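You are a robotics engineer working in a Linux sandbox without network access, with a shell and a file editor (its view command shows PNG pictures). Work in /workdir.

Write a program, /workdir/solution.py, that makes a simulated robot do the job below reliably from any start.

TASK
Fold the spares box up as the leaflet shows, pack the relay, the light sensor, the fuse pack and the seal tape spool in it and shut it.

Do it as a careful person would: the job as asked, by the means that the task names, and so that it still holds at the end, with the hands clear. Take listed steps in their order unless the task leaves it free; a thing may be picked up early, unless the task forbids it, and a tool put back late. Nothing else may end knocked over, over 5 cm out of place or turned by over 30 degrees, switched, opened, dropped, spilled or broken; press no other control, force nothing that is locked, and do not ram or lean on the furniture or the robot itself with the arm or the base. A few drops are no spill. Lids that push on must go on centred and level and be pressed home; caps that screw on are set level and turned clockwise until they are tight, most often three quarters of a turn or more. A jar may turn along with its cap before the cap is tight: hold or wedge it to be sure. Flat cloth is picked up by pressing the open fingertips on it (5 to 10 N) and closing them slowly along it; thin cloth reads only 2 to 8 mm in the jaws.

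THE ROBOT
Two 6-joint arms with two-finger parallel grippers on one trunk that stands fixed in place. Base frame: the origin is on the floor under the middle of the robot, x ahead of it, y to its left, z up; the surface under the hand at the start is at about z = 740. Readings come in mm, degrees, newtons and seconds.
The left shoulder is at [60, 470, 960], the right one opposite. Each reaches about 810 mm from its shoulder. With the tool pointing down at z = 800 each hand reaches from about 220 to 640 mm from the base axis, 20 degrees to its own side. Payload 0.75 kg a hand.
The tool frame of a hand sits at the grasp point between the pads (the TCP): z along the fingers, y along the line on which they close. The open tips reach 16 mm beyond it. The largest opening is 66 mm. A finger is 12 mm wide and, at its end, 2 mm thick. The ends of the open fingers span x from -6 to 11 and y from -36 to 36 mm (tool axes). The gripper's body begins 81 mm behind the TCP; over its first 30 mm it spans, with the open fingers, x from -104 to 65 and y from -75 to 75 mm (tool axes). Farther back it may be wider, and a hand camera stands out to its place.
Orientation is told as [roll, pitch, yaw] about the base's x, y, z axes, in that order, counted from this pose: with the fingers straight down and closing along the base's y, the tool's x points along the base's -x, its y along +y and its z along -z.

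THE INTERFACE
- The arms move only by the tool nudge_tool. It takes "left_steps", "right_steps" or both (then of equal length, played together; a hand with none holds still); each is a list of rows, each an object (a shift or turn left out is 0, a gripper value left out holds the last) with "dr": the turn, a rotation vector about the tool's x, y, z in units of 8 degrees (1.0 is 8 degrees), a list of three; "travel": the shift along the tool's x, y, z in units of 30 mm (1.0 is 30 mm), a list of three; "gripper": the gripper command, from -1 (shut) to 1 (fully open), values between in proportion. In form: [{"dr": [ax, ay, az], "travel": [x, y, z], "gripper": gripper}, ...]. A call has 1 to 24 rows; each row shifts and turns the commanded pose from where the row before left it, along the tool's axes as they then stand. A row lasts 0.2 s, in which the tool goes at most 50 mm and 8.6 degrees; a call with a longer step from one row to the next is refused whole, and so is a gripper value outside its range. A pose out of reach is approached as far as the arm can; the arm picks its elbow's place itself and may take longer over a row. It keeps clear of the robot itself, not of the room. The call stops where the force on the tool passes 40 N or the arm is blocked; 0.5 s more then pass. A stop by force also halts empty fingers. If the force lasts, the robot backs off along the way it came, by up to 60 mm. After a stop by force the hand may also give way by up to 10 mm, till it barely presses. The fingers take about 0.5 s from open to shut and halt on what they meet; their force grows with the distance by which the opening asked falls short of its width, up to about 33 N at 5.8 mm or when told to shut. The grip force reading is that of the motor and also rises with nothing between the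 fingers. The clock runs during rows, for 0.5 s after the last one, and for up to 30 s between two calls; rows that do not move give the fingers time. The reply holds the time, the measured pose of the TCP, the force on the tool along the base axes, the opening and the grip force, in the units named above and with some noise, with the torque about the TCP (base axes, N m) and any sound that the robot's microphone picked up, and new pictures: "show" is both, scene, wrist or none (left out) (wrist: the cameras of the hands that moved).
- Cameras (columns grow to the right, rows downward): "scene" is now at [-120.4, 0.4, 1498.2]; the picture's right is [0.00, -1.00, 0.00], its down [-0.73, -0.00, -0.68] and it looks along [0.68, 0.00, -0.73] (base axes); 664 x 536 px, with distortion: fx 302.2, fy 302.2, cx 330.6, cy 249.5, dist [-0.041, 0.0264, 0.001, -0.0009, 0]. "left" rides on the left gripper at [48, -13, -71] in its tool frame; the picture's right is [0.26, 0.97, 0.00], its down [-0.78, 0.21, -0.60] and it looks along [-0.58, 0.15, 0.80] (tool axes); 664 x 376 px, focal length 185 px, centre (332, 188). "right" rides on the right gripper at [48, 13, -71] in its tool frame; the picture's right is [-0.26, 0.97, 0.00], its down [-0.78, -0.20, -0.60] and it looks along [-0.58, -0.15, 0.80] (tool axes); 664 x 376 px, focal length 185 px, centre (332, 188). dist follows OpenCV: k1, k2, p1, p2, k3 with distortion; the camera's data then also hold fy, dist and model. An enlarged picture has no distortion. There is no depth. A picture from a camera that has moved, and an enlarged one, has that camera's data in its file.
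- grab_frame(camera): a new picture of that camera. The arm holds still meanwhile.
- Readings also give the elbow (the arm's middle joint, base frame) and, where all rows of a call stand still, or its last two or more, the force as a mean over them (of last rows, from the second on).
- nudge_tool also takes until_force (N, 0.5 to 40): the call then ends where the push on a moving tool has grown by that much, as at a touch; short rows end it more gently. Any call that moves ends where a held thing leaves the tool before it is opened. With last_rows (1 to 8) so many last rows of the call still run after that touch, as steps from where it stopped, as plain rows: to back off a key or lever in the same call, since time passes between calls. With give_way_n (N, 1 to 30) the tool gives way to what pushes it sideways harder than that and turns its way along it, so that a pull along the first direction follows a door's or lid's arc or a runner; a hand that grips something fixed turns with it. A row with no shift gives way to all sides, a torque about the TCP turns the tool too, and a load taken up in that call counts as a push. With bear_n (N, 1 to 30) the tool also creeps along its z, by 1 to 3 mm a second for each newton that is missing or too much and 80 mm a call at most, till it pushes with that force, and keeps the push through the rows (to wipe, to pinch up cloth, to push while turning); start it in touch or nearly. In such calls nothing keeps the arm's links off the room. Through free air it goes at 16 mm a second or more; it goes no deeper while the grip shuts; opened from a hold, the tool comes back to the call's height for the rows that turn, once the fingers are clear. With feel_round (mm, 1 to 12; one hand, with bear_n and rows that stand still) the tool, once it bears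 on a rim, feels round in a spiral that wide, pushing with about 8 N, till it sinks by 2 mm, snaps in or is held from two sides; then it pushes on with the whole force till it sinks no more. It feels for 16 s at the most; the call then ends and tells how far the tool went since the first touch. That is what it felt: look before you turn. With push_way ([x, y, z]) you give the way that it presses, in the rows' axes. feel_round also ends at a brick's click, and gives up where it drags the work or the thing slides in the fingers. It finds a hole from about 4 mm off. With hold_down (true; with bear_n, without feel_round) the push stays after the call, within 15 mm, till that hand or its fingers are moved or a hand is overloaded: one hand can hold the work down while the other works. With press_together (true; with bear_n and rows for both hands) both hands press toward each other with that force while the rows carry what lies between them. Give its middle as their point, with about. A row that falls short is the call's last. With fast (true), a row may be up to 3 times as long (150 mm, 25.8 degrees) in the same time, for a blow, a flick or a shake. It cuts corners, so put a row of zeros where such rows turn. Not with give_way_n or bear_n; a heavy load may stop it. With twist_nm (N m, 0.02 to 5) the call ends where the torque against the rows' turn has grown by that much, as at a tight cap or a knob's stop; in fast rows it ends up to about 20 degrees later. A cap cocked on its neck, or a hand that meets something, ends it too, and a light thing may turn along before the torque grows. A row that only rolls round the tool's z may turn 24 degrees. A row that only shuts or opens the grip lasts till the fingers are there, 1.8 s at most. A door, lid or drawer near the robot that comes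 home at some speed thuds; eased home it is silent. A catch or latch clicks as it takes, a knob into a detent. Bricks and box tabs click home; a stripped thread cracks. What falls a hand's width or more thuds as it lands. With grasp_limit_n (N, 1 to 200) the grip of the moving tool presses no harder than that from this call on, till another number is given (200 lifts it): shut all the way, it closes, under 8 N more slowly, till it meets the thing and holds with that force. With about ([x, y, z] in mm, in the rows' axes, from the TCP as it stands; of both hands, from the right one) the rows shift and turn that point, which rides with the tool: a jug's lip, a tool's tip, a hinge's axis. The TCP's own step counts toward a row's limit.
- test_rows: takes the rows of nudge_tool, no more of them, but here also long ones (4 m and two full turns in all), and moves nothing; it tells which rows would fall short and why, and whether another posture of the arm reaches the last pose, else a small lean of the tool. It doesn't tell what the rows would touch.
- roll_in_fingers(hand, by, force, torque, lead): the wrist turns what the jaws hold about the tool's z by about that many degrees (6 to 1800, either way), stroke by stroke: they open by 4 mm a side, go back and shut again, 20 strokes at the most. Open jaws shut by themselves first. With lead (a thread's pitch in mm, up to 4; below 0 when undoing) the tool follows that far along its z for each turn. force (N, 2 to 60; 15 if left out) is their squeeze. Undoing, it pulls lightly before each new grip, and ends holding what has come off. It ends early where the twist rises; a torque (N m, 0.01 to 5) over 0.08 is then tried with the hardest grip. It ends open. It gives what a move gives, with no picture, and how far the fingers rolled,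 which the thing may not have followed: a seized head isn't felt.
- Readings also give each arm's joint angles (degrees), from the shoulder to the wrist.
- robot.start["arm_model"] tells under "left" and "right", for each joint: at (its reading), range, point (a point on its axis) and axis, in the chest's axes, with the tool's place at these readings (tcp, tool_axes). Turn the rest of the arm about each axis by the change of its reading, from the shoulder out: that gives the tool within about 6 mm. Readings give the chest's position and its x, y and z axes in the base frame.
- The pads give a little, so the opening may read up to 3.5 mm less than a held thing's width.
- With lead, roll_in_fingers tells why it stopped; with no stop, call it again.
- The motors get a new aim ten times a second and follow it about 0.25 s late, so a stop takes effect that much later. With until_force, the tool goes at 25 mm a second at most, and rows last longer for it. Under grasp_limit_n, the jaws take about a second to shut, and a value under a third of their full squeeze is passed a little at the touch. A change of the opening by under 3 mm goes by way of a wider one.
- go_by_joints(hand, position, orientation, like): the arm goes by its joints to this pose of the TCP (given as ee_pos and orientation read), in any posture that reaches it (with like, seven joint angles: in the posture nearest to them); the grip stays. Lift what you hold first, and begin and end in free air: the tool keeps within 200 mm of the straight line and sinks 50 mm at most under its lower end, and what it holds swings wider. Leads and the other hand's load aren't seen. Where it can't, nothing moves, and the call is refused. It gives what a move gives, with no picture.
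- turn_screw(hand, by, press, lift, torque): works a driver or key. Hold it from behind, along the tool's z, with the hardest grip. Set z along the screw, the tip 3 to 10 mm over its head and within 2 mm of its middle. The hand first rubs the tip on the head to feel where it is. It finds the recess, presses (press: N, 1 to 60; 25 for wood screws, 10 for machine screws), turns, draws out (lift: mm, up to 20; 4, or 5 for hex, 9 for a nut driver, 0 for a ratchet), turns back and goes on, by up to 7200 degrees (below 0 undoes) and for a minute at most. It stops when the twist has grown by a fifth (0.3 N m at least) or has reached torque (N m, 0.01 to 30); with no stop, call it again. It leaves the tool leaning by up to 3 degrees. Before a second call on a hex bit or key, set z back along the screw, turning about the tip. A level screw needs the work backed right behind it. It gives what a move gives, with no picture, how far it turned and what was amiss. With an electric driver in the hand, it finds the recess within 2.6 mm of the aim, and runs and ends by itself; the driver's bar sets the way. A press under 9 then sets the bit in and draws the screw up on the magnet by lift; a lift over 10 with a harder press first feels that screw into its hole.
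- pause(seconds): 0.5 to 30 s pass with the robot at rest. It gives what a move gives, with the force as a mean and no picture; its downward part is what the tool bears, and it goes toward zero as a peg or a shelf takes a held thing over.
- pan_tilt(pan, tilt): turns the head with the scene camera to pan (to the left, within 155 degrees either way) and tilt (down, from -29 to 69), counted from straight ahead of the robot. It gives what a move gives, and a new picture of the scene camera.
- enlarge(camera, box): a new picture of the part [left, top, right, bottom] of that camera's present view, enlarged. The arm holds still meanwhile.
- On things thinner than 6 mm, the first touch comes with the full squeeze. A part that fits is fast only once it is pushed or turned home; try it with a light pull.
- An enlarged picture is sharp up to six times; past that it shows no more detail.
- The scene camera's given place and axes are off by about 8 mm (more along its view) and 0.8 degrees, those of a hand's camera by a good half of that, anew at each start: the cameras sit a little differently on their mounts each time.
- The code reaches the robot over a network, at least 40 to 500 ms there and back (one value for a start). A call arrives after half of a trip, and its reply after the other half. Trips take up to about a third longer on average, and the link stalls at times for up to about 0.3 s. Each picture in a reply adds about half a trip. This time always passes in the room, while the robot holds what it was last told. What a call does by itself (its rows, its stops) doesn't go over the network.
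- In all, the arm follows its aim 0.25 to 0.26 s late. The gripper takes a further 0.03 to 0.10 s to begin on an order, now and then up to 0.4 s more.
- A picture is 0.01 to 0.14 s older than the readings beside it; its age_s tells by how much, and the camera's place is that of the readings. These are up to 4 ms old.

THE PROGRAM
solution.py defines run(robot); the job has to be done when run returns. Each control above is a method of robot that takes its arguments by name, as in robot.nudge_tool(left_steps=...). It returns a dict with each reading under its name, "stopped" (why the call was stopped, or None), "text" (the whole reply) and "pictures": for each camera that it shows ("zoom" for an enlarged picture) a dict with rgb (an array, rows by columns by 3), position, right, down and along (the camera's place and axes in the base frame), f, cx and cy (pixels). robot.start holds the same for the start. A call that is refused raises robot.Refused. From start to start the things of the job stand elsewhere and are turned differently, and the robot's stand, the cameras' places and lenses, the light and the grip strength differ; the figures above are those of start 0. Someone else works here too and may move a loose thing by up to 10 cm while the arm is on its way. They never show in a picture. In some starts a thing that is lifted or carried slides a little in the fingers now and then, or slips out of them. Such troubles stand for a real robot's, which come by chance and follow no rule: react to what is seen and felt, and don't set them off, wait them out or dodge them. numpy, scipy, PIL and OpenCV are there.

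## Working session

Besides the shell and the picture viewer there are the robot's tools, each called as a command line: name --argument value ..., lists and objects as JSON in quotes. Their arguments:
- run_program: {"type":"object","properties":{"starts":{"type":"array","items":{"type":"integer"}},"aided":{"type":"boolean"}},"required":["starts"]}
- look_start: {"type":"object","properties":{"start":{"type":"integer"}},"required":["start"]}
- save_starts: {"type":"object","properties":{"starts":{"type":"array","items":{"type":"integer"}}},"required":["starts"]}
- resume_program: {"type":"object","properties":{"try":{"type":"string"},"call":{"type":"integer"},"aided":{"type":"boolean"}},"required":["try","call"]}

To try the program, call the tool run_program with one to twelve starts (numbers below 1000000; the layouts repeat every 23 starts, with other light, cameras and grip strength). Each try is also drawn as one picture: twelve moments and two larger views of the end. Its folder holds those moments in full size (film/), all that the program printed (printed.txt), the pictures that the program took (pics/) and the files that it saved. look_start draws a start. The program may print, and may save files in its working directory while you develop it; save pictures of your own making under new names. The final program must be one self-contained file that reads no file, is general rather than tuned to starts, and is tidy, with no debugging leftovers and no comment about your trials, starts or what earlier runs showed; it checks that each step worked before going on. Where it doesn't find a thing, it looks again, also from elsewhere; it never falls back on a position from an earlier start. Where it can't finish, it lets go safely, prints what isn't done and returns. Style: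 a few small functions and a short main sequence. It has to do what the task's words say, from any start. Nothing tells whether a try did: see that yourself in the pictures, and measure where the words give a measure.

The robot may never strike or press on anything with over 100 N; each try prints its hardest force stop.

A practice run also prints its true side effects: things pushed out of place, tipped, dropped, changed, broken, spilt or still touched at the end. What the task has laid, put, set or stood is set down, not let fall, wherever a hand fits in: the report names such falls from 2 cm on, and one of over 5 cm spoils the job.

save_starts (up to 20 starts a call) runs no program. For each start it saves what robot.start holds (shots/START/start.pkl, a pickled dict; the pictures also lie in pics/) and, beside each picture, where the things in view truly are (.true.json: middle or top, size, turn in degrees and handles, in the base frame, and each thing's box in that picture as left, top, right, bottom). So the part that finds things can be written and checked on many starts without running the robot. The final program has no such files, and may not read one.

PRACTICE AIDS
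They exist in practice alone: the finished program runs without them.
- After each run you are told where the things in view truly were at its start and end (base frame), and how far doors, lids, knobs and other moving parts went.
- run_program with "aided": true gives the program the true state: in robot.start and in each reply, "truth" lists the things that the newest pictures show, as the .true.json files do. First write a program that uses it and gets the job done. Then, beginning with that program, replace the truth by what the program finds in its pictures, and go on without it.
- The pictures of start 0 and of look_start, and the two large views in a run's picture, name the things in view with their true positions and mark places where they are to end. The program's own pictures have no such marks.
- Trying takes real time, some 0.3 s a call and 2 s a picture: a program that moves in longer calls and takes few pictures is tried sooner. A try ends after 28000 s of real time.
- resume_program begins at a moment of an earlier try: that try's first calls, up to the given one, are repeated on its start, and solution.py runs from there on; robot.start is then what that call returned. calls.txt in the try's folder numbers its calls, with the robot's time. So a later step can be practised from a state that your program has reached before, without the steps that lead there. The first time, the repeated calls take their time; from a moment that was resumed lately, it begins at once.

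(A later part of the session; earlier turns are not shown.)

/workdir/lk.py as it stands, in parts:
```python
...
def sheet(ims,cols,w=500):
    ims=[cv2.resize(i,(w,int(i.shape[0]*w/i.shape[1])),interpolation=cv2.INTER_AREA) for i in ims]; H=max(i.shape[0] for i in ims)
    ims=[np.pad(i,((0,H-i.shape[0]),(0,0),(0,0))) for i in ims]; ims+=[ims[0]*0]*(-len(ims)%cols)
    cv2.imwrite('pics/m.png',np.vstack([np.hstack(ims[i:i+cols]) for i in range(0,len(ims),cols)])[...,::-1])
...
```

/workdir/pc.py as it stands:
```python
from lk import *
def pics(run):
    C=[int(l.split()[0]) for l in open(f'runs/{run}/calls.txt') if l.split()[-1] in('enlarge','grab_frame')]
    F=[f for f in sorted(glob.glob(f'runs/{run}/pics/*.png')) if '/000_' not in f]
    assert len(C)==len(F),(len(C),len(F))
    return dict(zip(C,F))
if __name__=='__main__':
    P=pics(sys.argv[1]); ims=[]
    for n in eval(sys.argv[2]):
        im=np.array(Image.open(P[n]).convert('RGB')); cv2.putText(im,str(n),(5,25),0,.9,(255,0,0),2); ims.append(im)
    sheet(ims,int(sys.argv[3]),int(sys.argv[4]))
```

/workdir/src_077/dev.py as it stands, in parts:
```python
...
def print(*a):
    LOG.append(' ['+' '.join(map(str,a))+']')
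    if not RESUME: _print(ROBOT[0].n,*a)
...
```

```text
503 The box is folded, packed and shut.
503 calls 991 s

start 49: the program ran to its end; ended at 1069 s after 525 calls; force stops 0; side effects: none; picture: runs/078_start49/film.png
truly, at the start (base frame, mm): spares box middle [408.0, -30.0, 741.0], turned 7.0 degrees; relay middle [418.0, 323.0, 750.0], turned -177.0 degrees; spares box inside top [408.0, -28.0, 743.0], turned 7.0 degrees; light sensor middle [662.0, 258.0, 749.0], turned 22.0 degrees; fuse pack middle [433.0, -308.0, 749.0], turned 10.0 degrees; seal tape spool middle [562.0, -346.0, 748.0], turned 73.0 degrees; spares box left lid wing middle [284.0, 145.0, 741.0], turned to 0.0 degrees (shut 90.0, open 0.0); spares box lid middle [384.0, 155.0, 741.0], turned to 0.0 degrees (shut 90.0, open 0.0); spares box back wall middle [396.0, 65.0, 741.0], turned to -0.0 degrees (shut 90.0, open 0.0); spares box left back ear middle [286.0, 50.0, 741.0], turned to 0.0 degrees (shut 90.0, open 0.0); spares box lid flap middle [373.0, 240.0, 741.0], turned to 0.0 degrees (shut 90.0, open 0.0); spares box right lid wing middle [483.0, 171.0, 741.0], turned to 0.0 degrees (shut 90.0, open 0.0); spares box left front ear middle [311.0, -141.0, 741.0], turned to -0.0 degrees (shut 90.0, open 0.0); spares box left side middle [298.0, -44.0, 741.0], turned to 0.0 degrees (shut 90.0, open 0.0); spares box right back ear middle [505.0, 79.0, 741.0], turned to 0.0 degrees (shut 90.0, open 0.0); spares box wall top middle [424.0, -152.0, 741.0], turned to -0.0 degrees (shut 90.0, open 0.0)
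truly, at the end (base frame, mm): spares box middle [416.0, -4.0, 741.0], turned -9.0 degrees; spares box inside top [416.0, -2.0, 743.0], turned -9.0 degrees; light sensor middle [371.0, -18.0, 752.0], turned -96.0 degrees; spares box wall top middle [405.0, -72.0, 789.0], turned to 93.3 degrees (shut 90.0, open 0.0); spares box left front ear middle [349.0, -63.0, 766.0], turned to 89.6 degrees (shut 90.0, open 0.0); spares box left back ear middle [367.0, 72.0, 766.0], turned to 91.7 degrees (shut 90.0, open 0.0); spares box front wall middle [405.0, -75.0, 766.0], turned to 89.4 degrees (shut 90.0, open 0.0); spares box inner wall middle [406.0, -68.0, 765.0], turned to 85.8 degrees (shut 90.0, open 0.0); spares box lid flap middle [407.0, -64.0, 768.0], turned to 86.5 degrees (shut 90.0, open 0.0); spares box back wall middle [427.0, 68.0, 766.0], turned to 87.7 degrees (shut 90.0, open 0.0); spares box left lid wing middle [337.0, 12.0, 770.0], turned to 95.1 degrees (shut 90.0, open 0.0); spares box lid middle [417.0, 3.0, 788.0], turned to 93.2 degrees (shut 90.0, open 0.0); spares box left side middle [330.0, 9.0, 766.0], turned to 89.7 degrees (shut 90.0, open 0.0); spares box right lid wing middle [494.0, -12.0, 771.0], turned to 102.6 degrees (shut 90.0, open 0.0)
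truly, parts that move: spares box left lid wing turns from 90 (shut) to 0 (open) degrees: 0 at the start, 0 to 160 on the way, 95.1 at the end; spares box lid turns from 90 (shut) to 0 (open) degrees: 0 at the start, -1 to 93.2 on the way, 93.2 at the end; spares box back wall turns from 90 (shut) to 0 (open) degrees: -0 at the start, -0.7 to 90.7 on the way, 87.7 at the end; spares box left back ear turns from 90 (shut) to 0 (open) degrees: 0 at the start, -58.4 to 163.1 on the way, 91.7 at the end; spares box lid flap turns from 90 (shut) to 0 (open) degrees: 0 at the start, 0 to 138.4 on the way, 86.5 at the end; spares box right lid wing turns from 90 (shut) to 0 (open) degrees: 0 at the start, 0 to 172 on the way, 102.6 at the end; spares box left front ear turns from 90 (shut) to 0 (open) degrees: -0 at the start, -58.4 to 162.5 on the way, 89.6 at the end; spares box left side turns from 90 (shut) to 0 (open) degrees: 0 at the start, 0 to 154.7 on the way, 89.7 at the end
266 locking the front wall: not yet
525 The box is folded, packed and shut.
525 calls 1064 s

start 50: the program ran to its end; ended at 163 s after 83 calls; force stops 0; side effects: none; picture: runs/078_start50/film.png
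truly, at the start (base frame, mm): spares box middle [431.0, -57.0, 741.0], turned 143.0 degrees; relay middle [568.0, 263.0, 750.0], turned 136.0 degrees; spares box inside top [430.0, -58.0, 743.0], turned 143.0 degrees; light sensor middle [529.0, 327.0, 749.0], turned -22.0 degrees; fuse pack middle [594.0, -271.0, 749.0], turned 169.0 degrees; seal tape spool middle [383.0, -414.0, 748.0], turned -24.0 degrees; spares box lid middle [319.0, -205.0, 741.0], turned to -0.0 degrees (shut 90.0, open 0.0); spares box left lid wing middle [397.0, -268.0, 741.0], turned to 0.0 degrees (shut 90.0, open 0.0); spares box back wall middle [374.0, -133.0, 741.0], turned to -0.0 degrees (shut 90.0, open 0.0); spares box lid flap middle [267.0, -274.0, 741.0], turned to 0.0 degrees (shut 90.0, open 0.0); spares box left back ear middle [462.0, -199.0, 741.0], turned to 0.0 degrees (shut 90.0, open 0.0); spares box right lid wing middle [237.0, -147.0, 741.0], turned to 0.0 degrees (shut 90.0, open 0.0); spares box right front ear middle [402.0, 88.0, 741.0], turned to -0.0 degrees (shut 90.0, open 0.0); spares box right back ear middle [286.0, -66.0, 741.0], turned to 0.0 degrees (shut 90.0, open 0.0); spares box right side middle [343.0, 10.0, 741.0], turned to 0.0 degrees (shut 90.0, open 0.0); spares box left side middle [520.0, -124.0, 741.0], turned to 0.0 degrees (shut 90.0, open 0.0)
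truly, at the end (base frame, mm): spares box middle [431.0, -57.0, 741.0], turned 143.0 degrees; relay middle [568.0, 263.0, 750.0], turned 136.0 degrees; spares box inside top [430.0, -58.0, 743.0], turned 143.0 degrees; light sensor middle [529.0, 327.0, 749.0], turned -22.0 degrees; fuse pack middle [594.0, -271.0, 749.0], turned 169.0 degrees; seal tape spool middle [383.0, -414.0, 748.0], turned -24.0 degrees; spares box lid middle [319.0, -205.0, 741.0], turned to -0.0 degrees (shut 90.0, open 0.0); spares box lid flap middle [267.0, -274.0, 741.0], turned to 0.0 degrees (shut 90.0, open 0.0); spares box left lid wing middle [397.0, -268.0, 741.0], turned to 0.0 degrees (shut 90.0, open 0.0); spares box back wall middle [374.0, -133.0, 741.0], turned to -0.0 degrees (shut 90.0, open 0.0); spares box right lid wing middle [237.0, -147.0, 741.0], turned to 0.0 degrees (shut 90.0, open 0.0); spares box left back ear middle [462.0, -199.0, 741.0], turned to 0.0 degrees (shut 90.0, open 0.0); spares box right front ear middle [402.0, 88.0, 741.0], turned to -0.0 degrees (shut 90.0, open 0.0); spares box right back ear middle [286.0, -66.0, 741.0], turned to 0.0 degrees (shut 90.0, open 0.0); spares box left side middle [520.0, -124.0, 741.0], turned to 0.0 degrees (shut 90.0, open 0.0); spares box right side middle [343.0, 10.0, 741.0], turned to 0.0 degrees (shut 90.0, open 0.0)
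truly, parts that move: spares box lid turns from 90 (shut) to 0 (open) degrees: -0 at the start, -0 to -0 on the way, -0 at the end; spares box left lid wing turns from 90 (shut) to 0 (open) degrees: 0 at the start, 0 to 0 on the way, 0 at the end; spares box back wall turns from 90 (shut) to 0 (open) degrees: -0 at the start, -0 to -0 on the way, -0 at the end; spares box lid flap turns from 90 (shut) to 0 (open) degrees: 0 at the start, 0 to 0 on the way, 0 at the end; spares box left back ear turns from 90 (shut) to 0 (open) degrees: 0 at the start, 0 to 0 on the way, 0 at the end; spares box right lid wing turns from 90 (shut) to 0 (open) degrees: 0 at the start, 0 to 0 on the way, 0 at the end; spares box right front ear turns from 90 (shut) to 0 (open) degrees: -0 at the start, -0 to -0 on the way, -0 at the end; spares box right back ear turns from 90 (shut) to 0 (open) degrees: 0 at the start, 0 to 0 on the way, 0 at the end
58 folding the near side: the left arm does not reach
63 folding the near side: not yet
63 folding the near side: the left arm does not reach
68 folding the near side: not yet
68 folding the near side: the left arm does not reach
73 folding the near side: not yet
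73 folding the near side: the left arm does not reach
78 folding the near side: not yet
78 folding the near side: the left arm does not reach
83 folding the near side: not yet
83 Not done: folding the near side, and the steps after it.
83 calls 162 s

start 51: the program ran to its end; ended at 1002 s after 506 calls; force stops 0; side effects: none; picture: runs/078_start51/film.png
truly, at the start (base frame, mm): spares box middle [423.0, 49.0, 741.0], turned 173.0 degrees; relay middle [259.0, 255.0, 750.0], turned 104.0 degrees; spares box inside top [423.0, 47.0, 743.0], turned 173.0 degrees; light sensor middle [550.0, 319.0, 749.0], turned -127.0 degrees; fuse pack middle [306.0, -318.0, 749.0], turned 38.0 degrees; seal tape spool middle [436.0, -391.0, 748.0], turned -22.0 degrees; spares box front wall middle [435.0, 144.0, 741.0], turned to -0.0 degrees (shut 90.0, open 0.0); spares box wall top middle [438.0, 171.0, 741.0], turned to -0.0 degrees (shut 90.0, open 0.0); spares box right front ear middle [325.0, 159.0, 741.0], turned to -0.0 degrees (shut 90.0, open 0.0); spares box inner wall middle [442.0, 198.0, 741.0], turned to 0.0 degrees (shut 90.0, open 0.0); spares box right side middle [313.0, 62.0, 741.0], turned to 0.0 degrees (shut 90.0, open 0.0); spares box lid flap middle [390.0, -221.0, 741.0], turned to 0.0 degrees (shut 90.0, open 0.0); spares box lid middle [401.0, -136.0, 741.0], turned to -0.0 degrees (shut 90.0, open 0.0); spares box left front ear middle [545.0, 132.0, 741.0], turned to -0.0 degrees (shut 90.0, open 0.0); spares box right lid wing middle [301.0, -127.0, 741.0], turned to 0.0 degrees (shut 90.0, open 0.0); spares box left side middle [533.0, 35.0, 741.0], turned to 0.0 degrees (shut 90.0, open 0.0)
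truly, at the end (base frame, mm): spares box middle [412.0, 3.0, 741.0], turned -171.0 degrees; spares box inside top [413.0, 1.0, 743.0], turned -171.0 degrees; light sensor middle [452.0, 21.0, 752.0], turned -85.0 degrees; fuse pack middle [366.0, 16.0, 752.0], turned 98.0 degrees; seal tape spool middle [420.0, -27.0, 751.0], turned 40.0 degrees; spares box wall top middle [402.0, 71.0, 789.0], turned to 93.4 degrees (shut 90.0, open 0.0); spares box right front ear middle [345.0, 62.0, 766.0], turned to 89.6 degrees (shut 90.0, open 0.0); spares box front wall middle [402.0, 74.0, 766.0], turned to 89.4 degrees (shut 90.0, open 0.0); spares box right back ear middle [363.0, -73.0, 766.0], turned to 91.1 degrees (shut 90.0, open 0.0); spares box inner wall middle [403.0, 67.0, 765.0], turned to 85.7 degrees (shut 90.0, open 0.0); spares box lid flap middle [403.0, 63.0, 768.0], turned to 86.4 degrees (shut 90.0, open 0.0); spares box back wall middle [423.0, -69.0, 766.0], turned to 87.6 degrees (shut 90.0, open 0.0); spares box lid middle [413.0, -4.0, 788.0], turned to 93.3 degrees (shut 90.0, open 0.0); spares box right lid wing middle [334.0, -13.0, 770.0], turned to 96.7 degrees (shut 90.0, open 0.0); spares box right side middle [327.0, -10.0, 766.0], turned to 89.7 degrees (shut 90.0, open 0.0); spares box left back ear middle [481.0, -55.0, 766.0], turned to 90.6 degrees (shut 90.0, open 0.0)
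truly, parts that move: spares box front wall turns from 90 (shut) to 0 (open) degrees: -0 at the start, -0 to 91.3 on the way, 89.4 at the end; spares box wall top turns from 90 (shut) to 0 (open) degrees: -0 at the start, -0 to 97.3 on the way, 93.4 at the end; spares box right front ear turns from 90 (shut) to 0 (open) degrees: -0 at the start, -72.2 to 164.8 on the way, 89.6 at the end; spares box inner wall turns from 90 (shut) to 0 (open) degrees: 0 at the start, 0 to 109.4 on the way, 85.7 at the end; spares box right side turns from 90 (shut) to 0 (open) degrees: 0 at the start, 0 to 159.9 on the way, 89.7 at the end; spares box lid flap turns from 90 (shut) to 0 (open) degrees: 0 at the start, 0 to 138.6 on the way, 86.4 at the end; spares box lid turns from 90 (shut) to 0 (open) degrees: -0 at the start, -3.1 to 93.6 on the way, 93.3 at the end; spares box left front ear turns from 90 (shut) to 0 (open) degrees: -0 at the start, -56.1 to 165.1 on the way, 89.6 at the end
506 The box is folded, packed and shut.
506 calls 997 s

start 52: the program ran to its end; ended at 1097 s after 516 calls; force stops 0; side effects: none; picture: runs/078_start52/film.png
truly, at the start (base frame, mm): spares box middle [439.0, -125.0, 741.0], turned 156.0 degrees; relay middle [328.0, 253.0, 750.0], turned 129.0 degrees; spares box inside top [439.0, -127.0, 743.0], turned 156.0 degrees; light sensor middle [509.0, 300.0, 749.0], turned 53.0 degrees; fuse pack middle [642.0, -409.0, 749.0], turned -171.0 degrees; seal tape spool middle [527.0, -374.0, 748.0], turned -13.0 degrees; spares box lid middle [363.0, -295.0, 741.0], turned to -0.0 degrees (shut 90.0, open 0.0); spares box left lid wing middle [453.0, -339.0, 741.0], turned to 0.0 degrees (shut 90.0,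 open 0.0); spares box back wall middle [400.0, -213.0, 741.0], turned to -0.0 degrees (shut 90.0, open 0.0); spares box lid flap middle [327.0, -374.0, 741.0], turned to 0.0 degrees (shut 90.0, open 0.0); spares box left back ear middle [501.0, -258.0, 741.0], turned to 0.0 degrees (shut 90.0, open 0.0); spares box right lid wing middle [270.0, -257.0, 741.0], turned to 0.0 degrees (shut 90.0, open 0.0); spares box right back ear middle [300.0, -167.0, 741.0], turned to 0.0 degrees (shut 90.0, open 0.0); spares box right front ear middle [379.0, 9.0, 741.0], turned to -0.0 degrees (shut 90.0, open 0.0); spares box left side middle [540.0, -171.0, 741.0], turned to 0.0 degrees (shut 90.0, open 0.0); spares box right side middle [339.0, -80.0, 741.0], turned to 0.0 degrees (shut 90.0, open 0.0)
truly, at the end (base frame, mm): spares box middle [425.0, 11.0, 741.0], turned -169.0 degrees; spares box inside top [425.0, 9.0, 743.0], turned -169.0 degrees; light sensor middle [462.0, 41.0, 752.0], turned 102.0 degrees; seal tape spool middle [433.0, -20.0, 751.0], turned 87.0 degrees; spares box wall top middle [412.0, 78.0, 789.0], turned to 92.5 degrees (shut 90.0, open 0.0); spares box right front ear middle [356.0, 68.0, 766.0], turned to 89.6 degrees (shut 90.0, open 0.0); spares box right back ear middle [379.0, -66.0, 766.0], turned to 91.3 degrees (shut 90.0, open 0.0); spares box front wall middle [412.0, 82.0, 766.0], turned to 89.4 degrees (shut 90.0, open 0.0); spares box lid flap middle [414.0, 70.0, 770.0], turned to 87.2 degrees (shut 90.0, open 0.0); spares box inner wall middle [413.0, 75.0, 766.0], turned to 86.6 degrees (shut 90.0, open 0.0); spares box back wall middle [438.0, -60.0, 766.0], turned to 87.5 degrees (shut 90.0, open 0.0); spares box right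 lid wing middle [347.0, -8.0, 771.0], turned to 96.1 degrees (shut 90.0, open 0.0); spares box lid middle [426.0, 4.0, 789.0], turned to 92.5 degrees (shut 90.0, open 0.0); spares box right side middle [340.0, -5.0, 766.0], turned to 89.7 degrees (shut 90.0, open 0.0); spares box left back ear middle [496.0, -45.0, 766.0], turned to 90.7 degrees (shut 90.0, open 0.0); spares box left lid wing middle [502.0, 21.0, 772.0], turned to 102.7 degrees (shut 90.0, open 0.0)
truly, parts that move: spares box lid turns from 90 (shut) to 0 (open) degrees: -0 at the start, -2.3 to 93.3 on the way, 92.5 at the end; spares box left lid wing turns from 90 (shut) to 0 (open) degrees: 0 at the start, 0 to 172 on the way, 102.7 at the end; spares box back wall turns from 90 (shut) to 0 (open) degrees: -0 at the start, -0.9 to 90.5 on the way, 87.5 at the end; spares box lid flap turns from 90 (shut) to 0 (open) degrees: 0 at the start, 0 to 136.8 on the way, 87.2 at the end; spares box left back ear turns from 90 (shut) to 0 (open) degrees: 0 at the start, -56 to 162.4 on the way, 90.7 at the end; spares box right lid wing turns from 90 (shut) to 0 (open) degrees: 0 at the start, 0 to 162 on the way, 96.1 at the end; spares box right back ear turns from 90 (shut) to 0 (open) degrees: 0 at the start, -75.2 to 168.8 on the way, 91.3 at the end; spares box right front ear turns from 90 (shut) to 0 (open) degrees: -0 at the start, -72.2 to 167.9 on the way, 89.6 at the end
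516 The box is folded, packed and shut.
516 calls 1092 s

start 53: the program ran to its end; ended at 1087 s after 516 calls; force stops 0; side effects: none; picture: runs/078_start53/film.png
truly, at the start (base frame, mm): spares box middle [415.0, -57.0, 741.0], turned -163.0 degrees; relay middle [479.0, 344.0, 750.0], turned -91.0 degrees; spares box inside top [415.0, -59.0, 743.0], turned -163.0 degrees; light sensor middle [326.0, 323.0, 749.0], turned -82.0 degrees; fuse pack middle [364.0, -365.0, 749.0], turned 154.0 degrees; seal tape spool middle [501.0, -415.0, 748.0], turned -161.0 degrees; spares box right back ear middle [337.0, -181.0, 741.0], turned to 0.0 degrees (shut 90.0, open 0.0); spares box right side middle [309.0, -90.0, 741.0], turned to 0.0 degrees (shut 90.0, open 0.0); spares box right front ear middle [281.0, 4.0, 741.0], turned to -0.0 degrees (shut 90.0, open 0.0); spares box inner wall middle [371.0, 86.0, 741.0], turned to 0.0 degrees (shut 90.0, open 0.0); spares box wall top middle [379.0, 61.0, 741.0], turned to -0.0 degrees (shut 90.0, open 0.0); spares box back wall middle [443.0, -149.0, 741.0], turned to -0.0 degrees (shut 90.0, open 0.0); spares box front wall middle [387.0, 34.0, 741.0], turned to -0.0 degrees (shut 90.0, open 0.0); spares box right lid wing middle [375.0, -267.0, 741.0], turned to 0.0 degrees (shut 90.0, open 0.0); spares box lid middle [470.0, -235.0, 741.0], turned to -0.0 degrees (shut 90.0, open 0.0); spares box left front ear middle [492.0, 68.0, 741.0], turned to -0.0 degrees (shut 90.0, open 0.0)
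truly, at the end (base frame, mm): spares box middle [415.0, 7.0, 741.0], turned -170.0 degrees; spares box inside top [415.0, 5.0, 743.0], turned -170.0 degrees; light sensor middle [456.0, 25.0, 752.0], turned -82.0 degrees; fuse pack middle [371.0, 12.0, 752.0], turned 98.0 degrees; seal tape spool middle [430.0, -24.0, 751.0], turned -58.0 degrees; spares box wall top middle [403.0, 74.0, 789.0], turned to 93.0 degrees (shut 90.0, open 0.0); spares box right front ear middle [346.0, 64.0, 766.0], turned to 89.6 degrees (shut 90.0, open 0.0); spares box front wall middle [402.0, 77.0, 766.0], turned to 89.4 degrees (shut 90.0, open 0.0); spares box right back ear middle [369.0, -70.0, 766.0], turned to 92.1 degrees (shut 90.0, open 0.0); spares box lid flap middle [404.0, 66.0, 769.0], turned to 86.8 degrees (shut 90.0, open 0.0); spares box inner wall middle [403.0, 70.0, 766.0], turned to 86.2 degrees (shut 90.0, open 0.0); spares box back wall middle [428.0, -65.0, 766.0], turned to 87.7 degrees (shut 90.0, open 0.0); spares box right lid wing middle [337.0, -12.0, 771.0], turned to 97.1 degrees (shut 90.0, open 0.0); spares box lid middle [416.0, 0.0, 789.0], turned to 92.9 degrees (shut 90.0, open 0.0); spares box right side middle [330.0, -9.0, 766.0], turned to 89.8 degrees (shut 90.0, open 0.0); spares box left back ear middle [486.0, -49.0, 766.0], turned to 92.2 degrees (shut 90.0, open 0.0)
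truly, parts that move: spares box right back ear turns from 90 (shut) to 0 (open) degrees: 0 at the start, -27.9 to 163.3 on the way, 92.1 at the end; spares box right side turns from 90 (shut) to 0 (open) degrees: 0 at the start, 0 to 146.5 on the way, 89.8 at the end; spares box right front ear turns from 90 (shut) to 0 (open) degrees: -0 at the start, -27.9 to 163.2 on the way, 89.6 at the end; spares box inner wall turns from 90 (shut) to 0 (open) degrees: 0 at the start, 0 to 109.6 on the way, 86.2 at the end; spares box wall top turns from 90 (shut) to 0 (open) degrees: -0 at the start, -0 to 96.4 on the way, 93 at the end; spares box back wall turns from 90 (shut) to 0 (open) degrees: -0 at the start, -1 to 88.8 on the way, 87.7 at the end; spares box front wall turns from 90 (shut) to 0 (open) degrees: -0 at the start, -0 to 91.3 on the way, 89.4 at the end; spares box right lid wing turns from 90 (shut) to 0 (open) degrees: 0 at the start, 0 to 162.9 on the way, 97.1 at the end
516 The box is folded, packed and shut.
516 calls 1082 s

start 54: the program ran to its end; ended at 1103 s after 514 calls; force stops 0; side effects: none; picture: runs/078_start54/film.png
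truly, at the start (base frame, mm): spares box middle [437.0, 13.0, 741.0], turned 144.0 degrees; relay middle [442.0, 285.0, 750.0], turned -103.0 degrees; spares box inside top [436.0, 11.0, 743.0], turned 144.0 degrees; light sensor middle [508.0, 362.0, 749.0], turned 4.0 degrees; fuse pack middle [405.0, -330.0, 749.0], turned -114.0 degrees; seal tape spool middle [586.0, -300.0, 748.0], turned -44.0 degrees; spares box lid middle [329.0, -139.0, 741.0], turned to -0.0 degrees (shut 90.0, open 0.0); spares box back wall middle [381.0, -65.0, 741.0], turned to -0.0 degrees (shut 90.0, open 0.0); spares box right lid wing middle [245.0, -83.0, 741.0], turned to 0.0 degrees (shut 90.0, open 0.0); spares box left lid wing middle [408.0, -199.0, 741.0], turned to 0.0 degrees (shut 90.0, open 0.0); spares box lid flap middle [279.0, -209.0, 741.0], turned to 0.0 degrees (shut 90.0, open 0.0); spares box right back ear middle [292.0, -1.0, 741.0], turned to 0.0 degrees (shut 90.0, open 0.0); spares box left back ear middle [471.0, -129.0, 741.0], turned to 0.0 degrees (shut 90.0, open 0.0); spares box right side middle [347.0, 77.0, 741.0], turned to 0.0 degrees (shut 90.0, open 0.0); spares box right front ear middle [403.0, 156.0, 741.0], turned to -0.0 degrees (shut 90.0, open 0.0); spares box left side middle [527.0, -52.0, 741.0], turned to 0.0 degrees (shut 90.0, open 0.0)
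truly, at the end (base frame, mm): spares box middle [423.0, 6.0, 741.0], turned -169.0 degrees; spares box inside top [423.0, 4.0, 743.0], turned -169.0 degrees; light sensor middle [462.0, 26.0, 752.0], turned -80.0 degrees; spares box wall top middle [410.0, 73.0, 789.0], turned to 93.1 degrees (shut 90.0, open 0.0); spares box right back ear middle [377.0, -71.0, 766.0], turned to 92.1 degrees (shut 90.0, open 0.0); spares box right front ear middle [354.0, 62.0, 766.0], turned to 89.6 degrees (shut 90.0, open 0.0); spares box front wall middle [410.0, 76.0, 766.0], turned to 89.4 degrees (shut 90.0, open 0.0); spares box lid flap middle [412.0, 65.0, 768.0], turned to 86.7 degrees (shut 90.0, open 0.0); spares box inner wall middle [411.0, 69.0, 765.0], turned to 86.0 degrees (shut 90.0, open 0.0); spares box back wall middle [436.0, -65.0, 766.0], turned to 87.7 degrees (shut 90.0, open 0.0); spares box right lid wing middle [345.0, -13.0, 771.0], turned to 96.7 degrees (shut 90.0, open 0.0); spares box lid middle [424.0, -1.0, 789.0], turned to 93.0 degrees (shut 90.0, open 0.0); spares box right side middle [338.0, -10.0, 766.0], turned to 89.8 degrees (shut 90.0, open 0.0); spares box left lid wing middle [500.0, 16.0, 771.0], turned to 102.8 degrees (shut 90.0, open 0.0)
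truly, parts that move: spares box lid turns from 90 (shut) to 0 (open) degrees: -0 at the start, -1 to 93.5 on the way, 93 at the end; spares box back wall turns from 90 (shut) to 0 (open) degrees: -0 at the start, -1.2 to 90.6 on the way, 87.7 at the end; spares box right lid wing turns from 90 (shut) to 0 (open) degrees: 0 at the start, 0 to 162.8 on the way, 96.7 at the end; spares box left lid wing turns from 90 (shut) to 0 (open) degrees: 0 at the start, 0 to 172 on the way, 102.8 at the end; spares box lid flap turns from 90 (shut) to 0 (open) degrees: 0 at the start, 0 to 140.7 on the way, 86.7 at the end; spares box right back ear turns from 90 (shut) to 0 (open) degrees: 0 at the start, -76.3 to 165.3 on the way, 92.1 at the end; spares box left back ear turns from 90 (shut) to 0 (open) degrees: 0 at the start, -56.1 to 166.3 on the way, 89 at the end; spares box right side turns from 90 (shut) to 0 (open) degrees: 0 at the start, 0 to 160.1 on the way, 89.8 at the end
288 packing the light sensor: the jaws have missed it
292 packing the light sensor: not yet
514 The box is folded, packed and shut.
514 calls 1098 s

start 55: the program ran to its end; ended at 1072 s after 535 calls; force stops 0; side effects: none; picture: runs/078_start55/film.png
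truly, at the start (base frame, mm): spares box middle [469.0, 86.0, 741.0], turned 149.0 degrees; relay middle [366.0, 324.0, 750.0], turned 112.0 degrees; spares box inside top [468.0, 84.0, 743.0], turned 149.0 degrees; light sensor middle [654.0, 343.0, 749.0], turned 145.0 degrees; fuse pack middle [595.0, -365.0, 749.0], turned -83.0 degrees; seal tape spool middle [375.0, -349.0, 748.0], turned 9.0 degrees; spares box right side middle [374.0, 143.0, 741.0], turned to 0.0 degrees (shut 90.0, open 0.0); spares box right front ear middle [425.0, 226.0, 741.0], turned to -0.0 degrees (shut 90.0, open 0.0); spares box lid flap middle [329.0, -148.0, 741.0], turned to 0.0 degrees (shut 90.0, open 0.0); spares box lid middle [374.0, -74.0, 741.0], turned to 0.0 degrees (shut 90.0, open 0.0); spares box right lid wing middle [286.0, -25.0, 741.0], turned to 0.0 degrees (shut 90.0, open 0.0); spares box right back ear middle [326.0, 61.0, 741.0], turned to 0.0 degrees (shut 90.0, open 0.0); spares box left lid wing middle [458.0, -128.0, 741.0], turned to 0.0 degrees (shut 90.0, open 0.0); spares box front wall middle [519.0, 168.0, 741.0], turned to -0.0 degrees (shut 90.0, open 0.0); spares box wall top middle [533.0, 192.0, 741.0], turned to -0.0 degrees (shut 90.0, open 0.0); spares box back wall middle [420.0, 4.0, 741.0], turned to -0.0 degrees (shut 90.0, open 0.0)
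truly, at the end (base frame, mm): spares box middle [409.0, 19.0, 741.0], turned -172.0 degrees; spares box inside top [409.0, 18.0, 743.0], turned -172.0 degrees; light sensor middle [450.0, 44.0, 752.0], turned 98.0 degrees; spares box wall top middle [399.0, 87.0, 790.0], turned to 87.7 degrees (shut 90.0, open 0.0); spares box right front ear middle [342.0, 79.0, 766.0], turned to 89.6 degrees (shut 90.0, open 0.0); spares box front wall middle [398.0, 90.0, 766.0], turned to 89.4 degrees (shut 90.0, open 0.0); spares box inner wall middle [399.0, 83.0, 766.0], turned to 91.5 degrees (shut 90.0, open 0.0); spares box lid flap middle [400.0, 79.0, 764.0], turned to 84.8 degrees (shut 90.0, open 0.0); spares box right back ear middle [360.0, -56.0, 766.0], turned to 91.9 degrees (shut 90.0, open 0.0); spares box back wall middle [420.0, -52.0, 766.0], turned to 87.8 degrees (shut 90.0, open 0.0); spares box lid middle [410.0, 13.0, 786.0], turned to 94.9 degrees (shut 90.0, open 0.0); spares box right side middle [323.0, 7.0, 766.0], turned to 89.9 degrees (shut 90.0, open 0.0); spares box right lid wing middle [331.0, 3.0, 768.0], turned to 97.3 degrees (shut 90.0, open 0.0); spares box left lid wing middle [487.0, 26.0, 769.0], turned to 102.6 degrees (shut 90.0, open 0.0); spares box left side middle [495.0, 32.0, 766.0], turned to 89.8 degrees (shut 90.0, open 0.0)
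truly, parts that move: spares box right side turns from 90 (shut) to 0 (open) degrees: 0 at the start, 0 to 160.1 on the way, 89.9 at the end; spares box right front ear turns from 90 (shut) to 0 (open) degrees: -0 at the start, -76.4 to 164.2 on the way, 89.6 at the end; spares box lid flap turns from 90 (shut) to 0 (open) degrees: 0 at the start, 0 to 138.2 on the way, 84.8 at the end; spares box lid turns from 90 (shut) to 0 (open) degrees: 0 at the start, -1 to 95.1 on the way, 94.9 at the end; spares box right lid wing turns from 90 (shut) to 0 (open) degrees: 0 at the start, 0 to 164 on the way, 97.3 at the end; spares box right back ear turns from 90 (shut) to 0 (open) degrees: 0 at the start, -76.3 to 164.4 on the way, 91.9 at the end; spares box left lid wing turns from 90 (shut) to 0 (open) degrees: 0 at the start, 0 to 172 on the way, 102.6 at the end; spares box front wall turns from 90 (shut) to 0 (open) degrees: -0 at the start, -0 to 91.3 on the way, 89.4 at the end
271 locking the front wall: not yet
535 The box is folded, packed and shut.
535 calls 1066 s

start 59: the program ran to its end; ended at 1026 s after 505 calls; force stops 0; side effects: none; picture: runs/078_start59/film.png
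truly, at the start (base frame, mm): spares box middle [413.0, 71.0, 741.0], turned 158.0 degrees; relay middle [401.0, 355.0, 750.0], turned 63.0 degrees; spares box inside top [412.0, 70.0, 743.0], turned 158.0 degrees; light sensor middle [482.0, 299.0, 749.0], turned -78.0 degrees; fuse pack middle [361.0, -273.0, 749.0], turned 26.0 degrees; seal tape spool middle [518.0, -309.0, 748.0], turned -46.0 degrees; spares box left lid wing middle [435.0, -142.0, 741.0], turned to 0.0 degrees (shut 90.0, open 0.0); spares box lid middle [343.0, -101.0, 741.0], turned to 0.0 degrees (shut 90.0, open 0.0); spares box left back ear middle [480.0, -58.0, 741.0], turned to 0.0 degrees (shut 90.0, open 0.0); spares box back wall middle [377.0, -17.0, 741.0], turned to -0.0 degrees (shut 90.0, open 0.0); spares box lid flap middle [311.0, -181.0, 741.0], turned to 0.0 degrees (shut 90.0, open 0.0); spares box right lid wing middle [249.0, -67.0, 741.0], turned to 0.0 degrees (shut 90.0, open 0.0); spares box left side middle [515.0, 30.0, 741.0], turned to 0.0 degrees (shut 90.0, open 0.0); spares box right back ear middle [275.0, 24.0, 741.0], turned to 0.0 degrees (shut 90.0, open 0.0); spares box right side middle [310.0, 113.0, 741.0], turned to 0.0 degrees (shut 90.0, open 0.0); spares box right front ear middle [347.0, 203.0, 741.0], turned to -0.0 degrees (shut 90.0, open 0.0)
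truly, at the end (base frame, mm): spares box middle [435.0, 9.0, 741.0], turned -170.0 degrees; spares box inside top [435.0, 7.0, 743.0], turned -170.0 degrees; light sensor middle [475.0, 27.0, 752.0], turned -80.0 degrees; seal tape spool middle [446.0, -26.0, 751.0], turned 52.0 degrees; spares box wall top middle [423.0, 76.0, 790.0], turned to 88.9 degrees (shut 90.0, open 0.0); spares box right front ear middle [366.0, 66.0, 766.0], turned to 89.6 degrees (shut 90.0, open 0.0); spares box front wall middle [422.0, 80.0, 766.0], turned to 89.4 degrees (shut 90.0, open 0.0); spares box lid flap middle [424.0, 68.0, 770.0], turned to 87.4 degrees (shut 90.0, open 0.0); spares box right back ear middle [388.0, -68.0, 766.0], turned to 91.9 degrees (shut 90.0, open 0.0); spares box inner wall middle [424.0, 73.0, 766.0], turned to 90.2 degrees (shut 90.0, open 0.0); spares box back wall middle [448.0, -63.0, 766.0], turned to 87.6 degrees (shut 90.0, open 0.0); spares box lid middle [436.0, 2.0, 790.0], turned to 92.3 degrees (shut 90.0, open 0.0); spares box right lid wing middle [358.0, -9.0, 772.0], turned to 98.8 degrees (shut 90.0, open 0.0); spares box right side middle [350.0, -6.0, 766.0], turned to 89.7 degrees (shut 90.0, open 0.0); spares box left back ear middle [505.0, -47.0, 766.0], turned to 91.6 degrees (shut 90.0, open 0.0); spares box left lid wing middle [512.0, 19.0, 772.0], turned to 102.7 degrees (shut 90.0, open 0.0)
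truly, parts that move: spares box left lid wing turns from 90 (shut) to 0 (open) degrees: 0 at the start, 0 to 172 on the way, 102.7 at the end; spares box lid turns from 90 (shut) to 0 (open) degrees: 0 at the start, -4.3 to 92.4 on the way, 92.3 at the end; spares box left back ear turns from 90 (shut) to 0 (open) degrees: 0 at the start, -61.5 to 165.5 on the way, 91.6 at the end; spares box back wall turns from 90 (shut) to 0 (open) degrees: -0 at the start, -1.1 to 90.5 on the way, 87.6 at the end; spares box lid flap turns from 90 (shut) to 0 (open) degrees: 0 at the start, 0 to 136.7 on the way, 87.4 at the end; spares box right lid wing turns from 90 (shut) to 0 (open) degrees: 0 at the start, 0 to 166.2 on the way, 98.8 at the end; spares box left side turns from 90 (shut) to 0 (open) degrees: 0 at the start, 0 to 155.5 on the way, 89.8 at the end; spares box right back ear turns from 90 (shut) to 0 (open) degrees: 0 at the start, -76.7 to 166.1 on the way, 91.9 at the end
297 packing the fuse pack: the jaws have missed it
302 packing the fuse pack: not yet
505 The box is folded, packed and shut.
505 calls 1021 s

start 65: the program ran to its end; ended at 608 s after 341 calls; force stops 5, the hardest at 57 N; side effects: none; picture: runs/078_start65/film.png
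truly, at the start (base frame, mm): spares box middle [421.0, 35.0, 741.0], turned 173.0 degrees; relay middle [395.0, 363.0, 750.0], turned -28.0 degrees; spares box inside top [421.0, 33.0, 743.0], turned 173.0 degrees; light sensor middle [548.0, 375.0, 749.0], turned -155.0 degrees; fuse pack middle [286.0, -350.0, 749.0], turned 38.0 degrees; seal tape spool middle [447.0, -420.0, 748.0], turned -107.0 degrees; spares box right lid wing middle [299.0, -141.0, 741.0], turned to 0.0 degrees (shut 90.0, open 0.0); spares box lid middle [399.0, -150.0, 741.0], turned to -0.0 degrees (shut 90.0, open 0.0); spares box right front ear middle [323.0, 144.0, 741.0], turned to -0.0 degrees (shut 90.0, open 0.0); spares box right back ear middle [300.0, -47.0, 741.0], turned to 0.0 degrees (shut 90.0, open 0.0); spares box back wall middle [410.0, -60.0, 741.0], turned to -0.0 degrees (shut 90.0, open 0.0); spares box right side middle [311.0, 48.0, 741.0], turned to 0.0 degrees (shut 90.0, open 0.0); spares box lid flap middle [389.0, -236.0, 741.0], turned to 0.0 degrees (shut 90.0, open 0.0); spares box front wall middle [433.0, 130.0, 741.0], turned to -0.0 degrees (shut 90.0, open 0.0); spares box wall top middle [436.0, 157.0, 741.0], turned to -0.0 degrees (shut 90.0, open 0.0); spares box inner wall middle [439.0, 184.0, 741.0], turned to 0.0 degrees (shut 90.0, open 0.0)
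truly, at the end (base frame, mm): spares box middle [408.0, 16.0, 741.0], turned 179.0 degrees; relay middle [406.0, 33.0, 753.0], turned -90.0 degrees; spares box inside top [408.0, 15.0, 743.0], turned 179.0 degrees; light sensor middle [548.0, 375.0, 749.0], turned -155.0 degrees; fuse pack middle [286.0, -350.0, 749.0], turned 38.0 degrees; seal tape spool middle [447.0, -420.0, 748.0], turned -107.0 degrees; spares box lid flap middle [404.0, -256.0, 742.0], turned to -0.0 degrees (shut 90.0, open 0.0); spares box wall top middle [409.0, 85.0, 789.0], turned to 91.3 degrees (shut 90.0, open 0.0); spares box right lid wing middle [305.0, -172.0, 742.0], turned to 0.0 degrees (shut 90.0, open 0.0); spares box lid middle [405.0, -170.0, 742.0], turned to 0.0 degrees (shut 90.0, open 0.0); spares box front wall middle [409.0, 88.0, 766.0], turned to 89.4 degrees (shut 90.0, open 0.0); spares box inner wall middle [409.0, 81.0, 766.0], turned to 87.9 degrees (shut 90.0, open 0.0); spares box right back ear middle [347.0, -48.0, 765.0], turned to 97.2 degrees (shut 90.0, open 0.0); spares box left lid wing middle [505.0, -174.0, 742.0], turned to 0.0 degrees (shut 90.0, open 0.0); spares box back wall middle [406.0, -79.0, 741.0], turned to -0.0 degrees (shut 90.0, open 0.0); spares box right side middle [321.0, 17.0, 766.0], turned to 90.5 degrees (shut 90.0, open 0.0)
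truly, parts that move: spares box right lid wing turns from 90 (shut) to 0 (open) degrees: 0 at the start, 0 to 0 on the way, 0 at the end; spares box lid turns from 90 (shut) to 0 (open) degrees: -0 at the start, -0.1 to -0 on the way, 0 at the end; spares box right front ear turns from 90 (shut) to 0 (open) degrees: -0 at the start, -70.6 to 165.8 on the way, 89.6 at the end; spares box right back ear turns from 90 (shut) to 0 (open) degrees: 0 at the start, -75.4 to 166.2 on the way, 97.2 at the end; spares box back wall turns from 90 (shut) to 0 (open) degrees: -0 at the start, -0.8 to 0.4 on the way, -0 at the end; spares box right side turns from 90 (shut) to 0 (open) degrees: 0 at the start, 0 to 159.8 on the way, 90.5 at the end; spares box lid flap turns from 90 (shut) to 0 (open) degrees: 0 at the start, 0 to 0 on the way, -0 at the end; spares box front wall turns from 90 (shut) to 0 (open) degrees: -0 at the start, -0 to 91.3 on the way, 89.4 at the end
293 packing the light sensor: stopped in row 6 (left hand): the force on the tool passed its limit at 49 N
298 packing the light sensor: not yet
303 packing the light sensor: stopped in row 6 (left hand): the force on the tool passed its limit at 45 N
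308 packing the light sensor: not yet
313 packing the light sensor: stopped in row 5 (left hand): the force on the tool passed its limit at 57 N
319 packing the light sensor: not yet
324 packing the light sensor: stopped in row 5 (left hand): the force on the tool passed its limit at 48 N
330 packing the light sensor: not yet
335 packing the light sensor: stopped in row 5 (left hand): the force on the tool passed its limit at 50 N
341 packing the light sensor: not yet
341 Not done: packing the light sensor, and the steps after it.
341 calls 607 s
```

```bash
cd /workdir; tail -4 runs/078_start65/log.txt | cut -c1-500; sed -n 284,300p runs/078_start65/calls.txt | awk '{printf "%s:%s ",$1,$4}'; python3 - <<'E'
from pc import *
P=pics('078_start65'); print([k for k in P if 280<k<315])
E
python3 pc.py 078_start65 "[k for k in P if 284<k<303][:4]" 2 660; ls runs/078_start65/film
```

```text
221 raising front wall: moved5 fw:15
240 locking front wall: |over e-2,-2,0 F0,1,3 fbe:94 ffe:89 fs:89 fw:87 iw:52 nfe:90 wt:87 |pinch8 e6,1,-1 F1,1,5 fw:90 iw:111 wt:69 |loose8.7/8 e3,0,-1 F0,1,4 heard: click, click |top e1,-1,-1 F0,1,33 iw:91 wt:90 tilt1 |open e1,-1,-1 F0,1,33 iw:88 wt:91 tilt1 moved5
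273 packing relay: take[ 12.7 -345.4]g26 d2
287 packing light sensor: [packing the light sensor: stopped in row 6 (left hand): the force on the tool passed its limit at 49 N] [packing the light sensor: not yet] [packing the light sensor: stopped in row 6 (left hand): the force on the tool passed its limit at 45 N] [packing the light sensor: not yet] [packing the light sensor: stopped in row 5 (left hand): the force on the tool passed its limit at 57 N] dinf [packing the light sensor: not yet] [packing the light sensor: stopped in row 5 (l
284:nudge_tool 285:go_by_joints 286:enlarge 287:enlarge 288:enlarge 289:go_by_joints 290:nudge_tool 291:pause 292:grab_frame 293:nudge_tool 294:nudge_tool 295:nudge_tool 296:go_by_joints 297:go_by_joints 298:enlarge 299:enlarge 300:go_by_joints [286, 287, 288, 292, 298, 299, 302, 308, 309, 312]
00_0s.png
01_23s.png
02_46s.png
03_71s.png
04_121s.png
05_152s.png
06_199s.png
07_261s.png
08_328s.png
09_409s.png
10_505s.png
11_608s.png
```

View /workdir/pics/m.png

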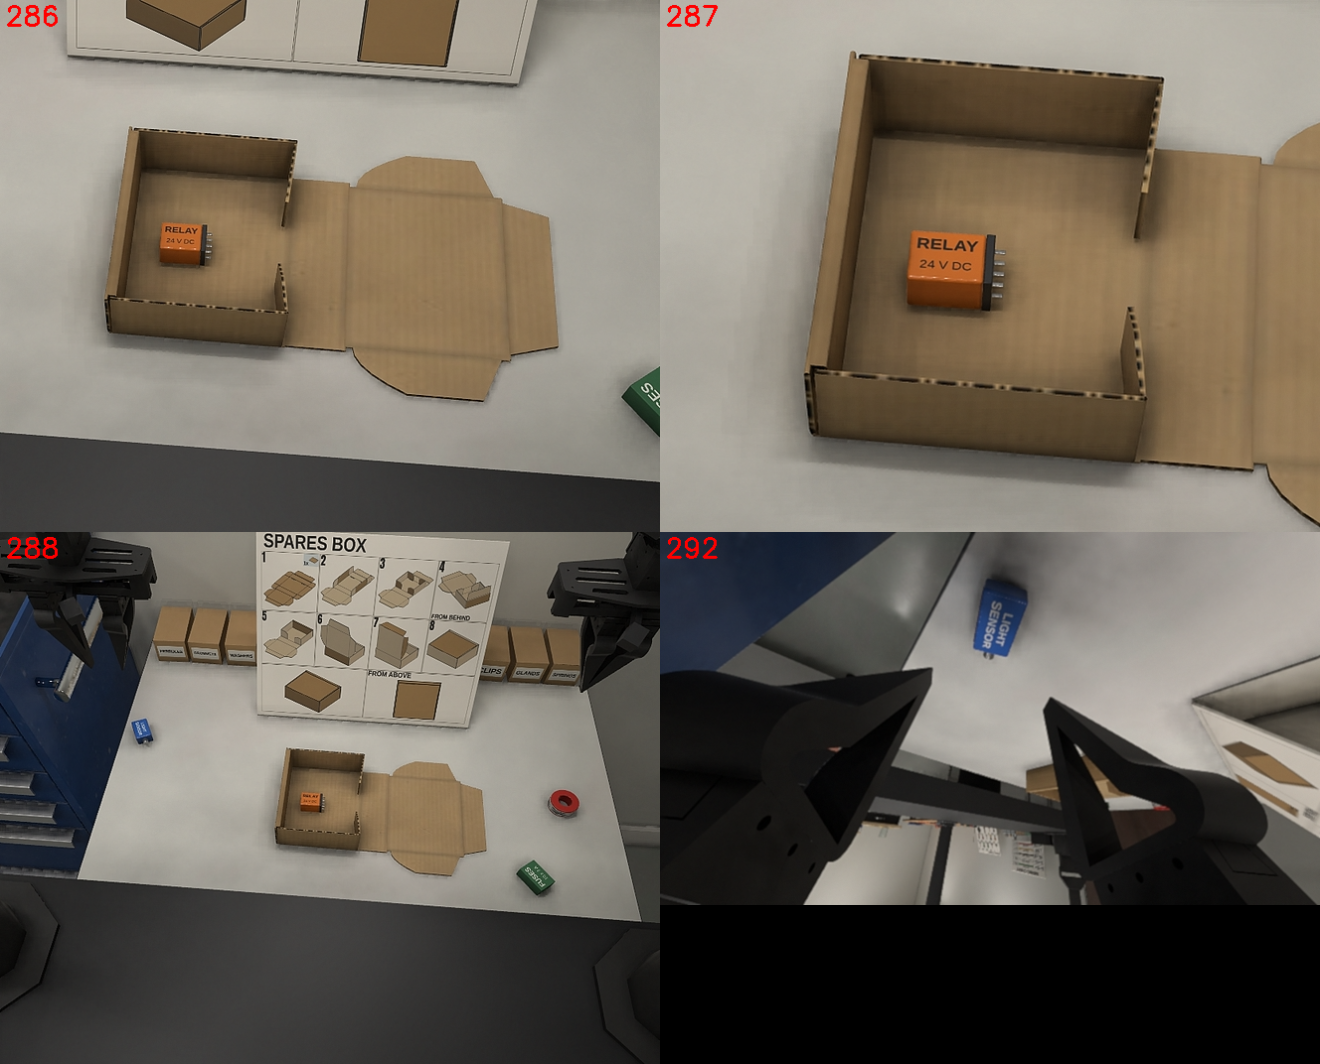

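```bash
cd /workdir && python3 - <<'E'
from lk import *
ims=[np.array(Image.open(f).convert('RGB')) for f in ['runs/078_start65/pics/000_scene.png','runs/078_start65/film/10_505s.png','runs/078_start65/pics/000_left.png','runs/078_start65/film/04_121s.png']]
sheet(ims,2,800)
E
ls runs/078_start65/pics | head -8; cat runs/078_start65/pics/000_scene.json
```

```text
000_left.json
000_left.png
000_right.json
000_right.png
000_scene.json
000_scene.png
003_zoom.json
003_zoom.png
{"position": [-140.8, 5.5, 1475.5], "right": [0.0832, -0.9965, 0.0], "down": [-0.8965, -0.0748, -0.4366], "along": [0.4351, 0.0363, -0.8997], "f": 289.3, "cx": 330.6, "cy": 249.5, "fy": 289.3, "dist": [-0.041, 0.0264, 0.001, -0.0009, 0], "model": "radial", "age_s": 0.045}
```

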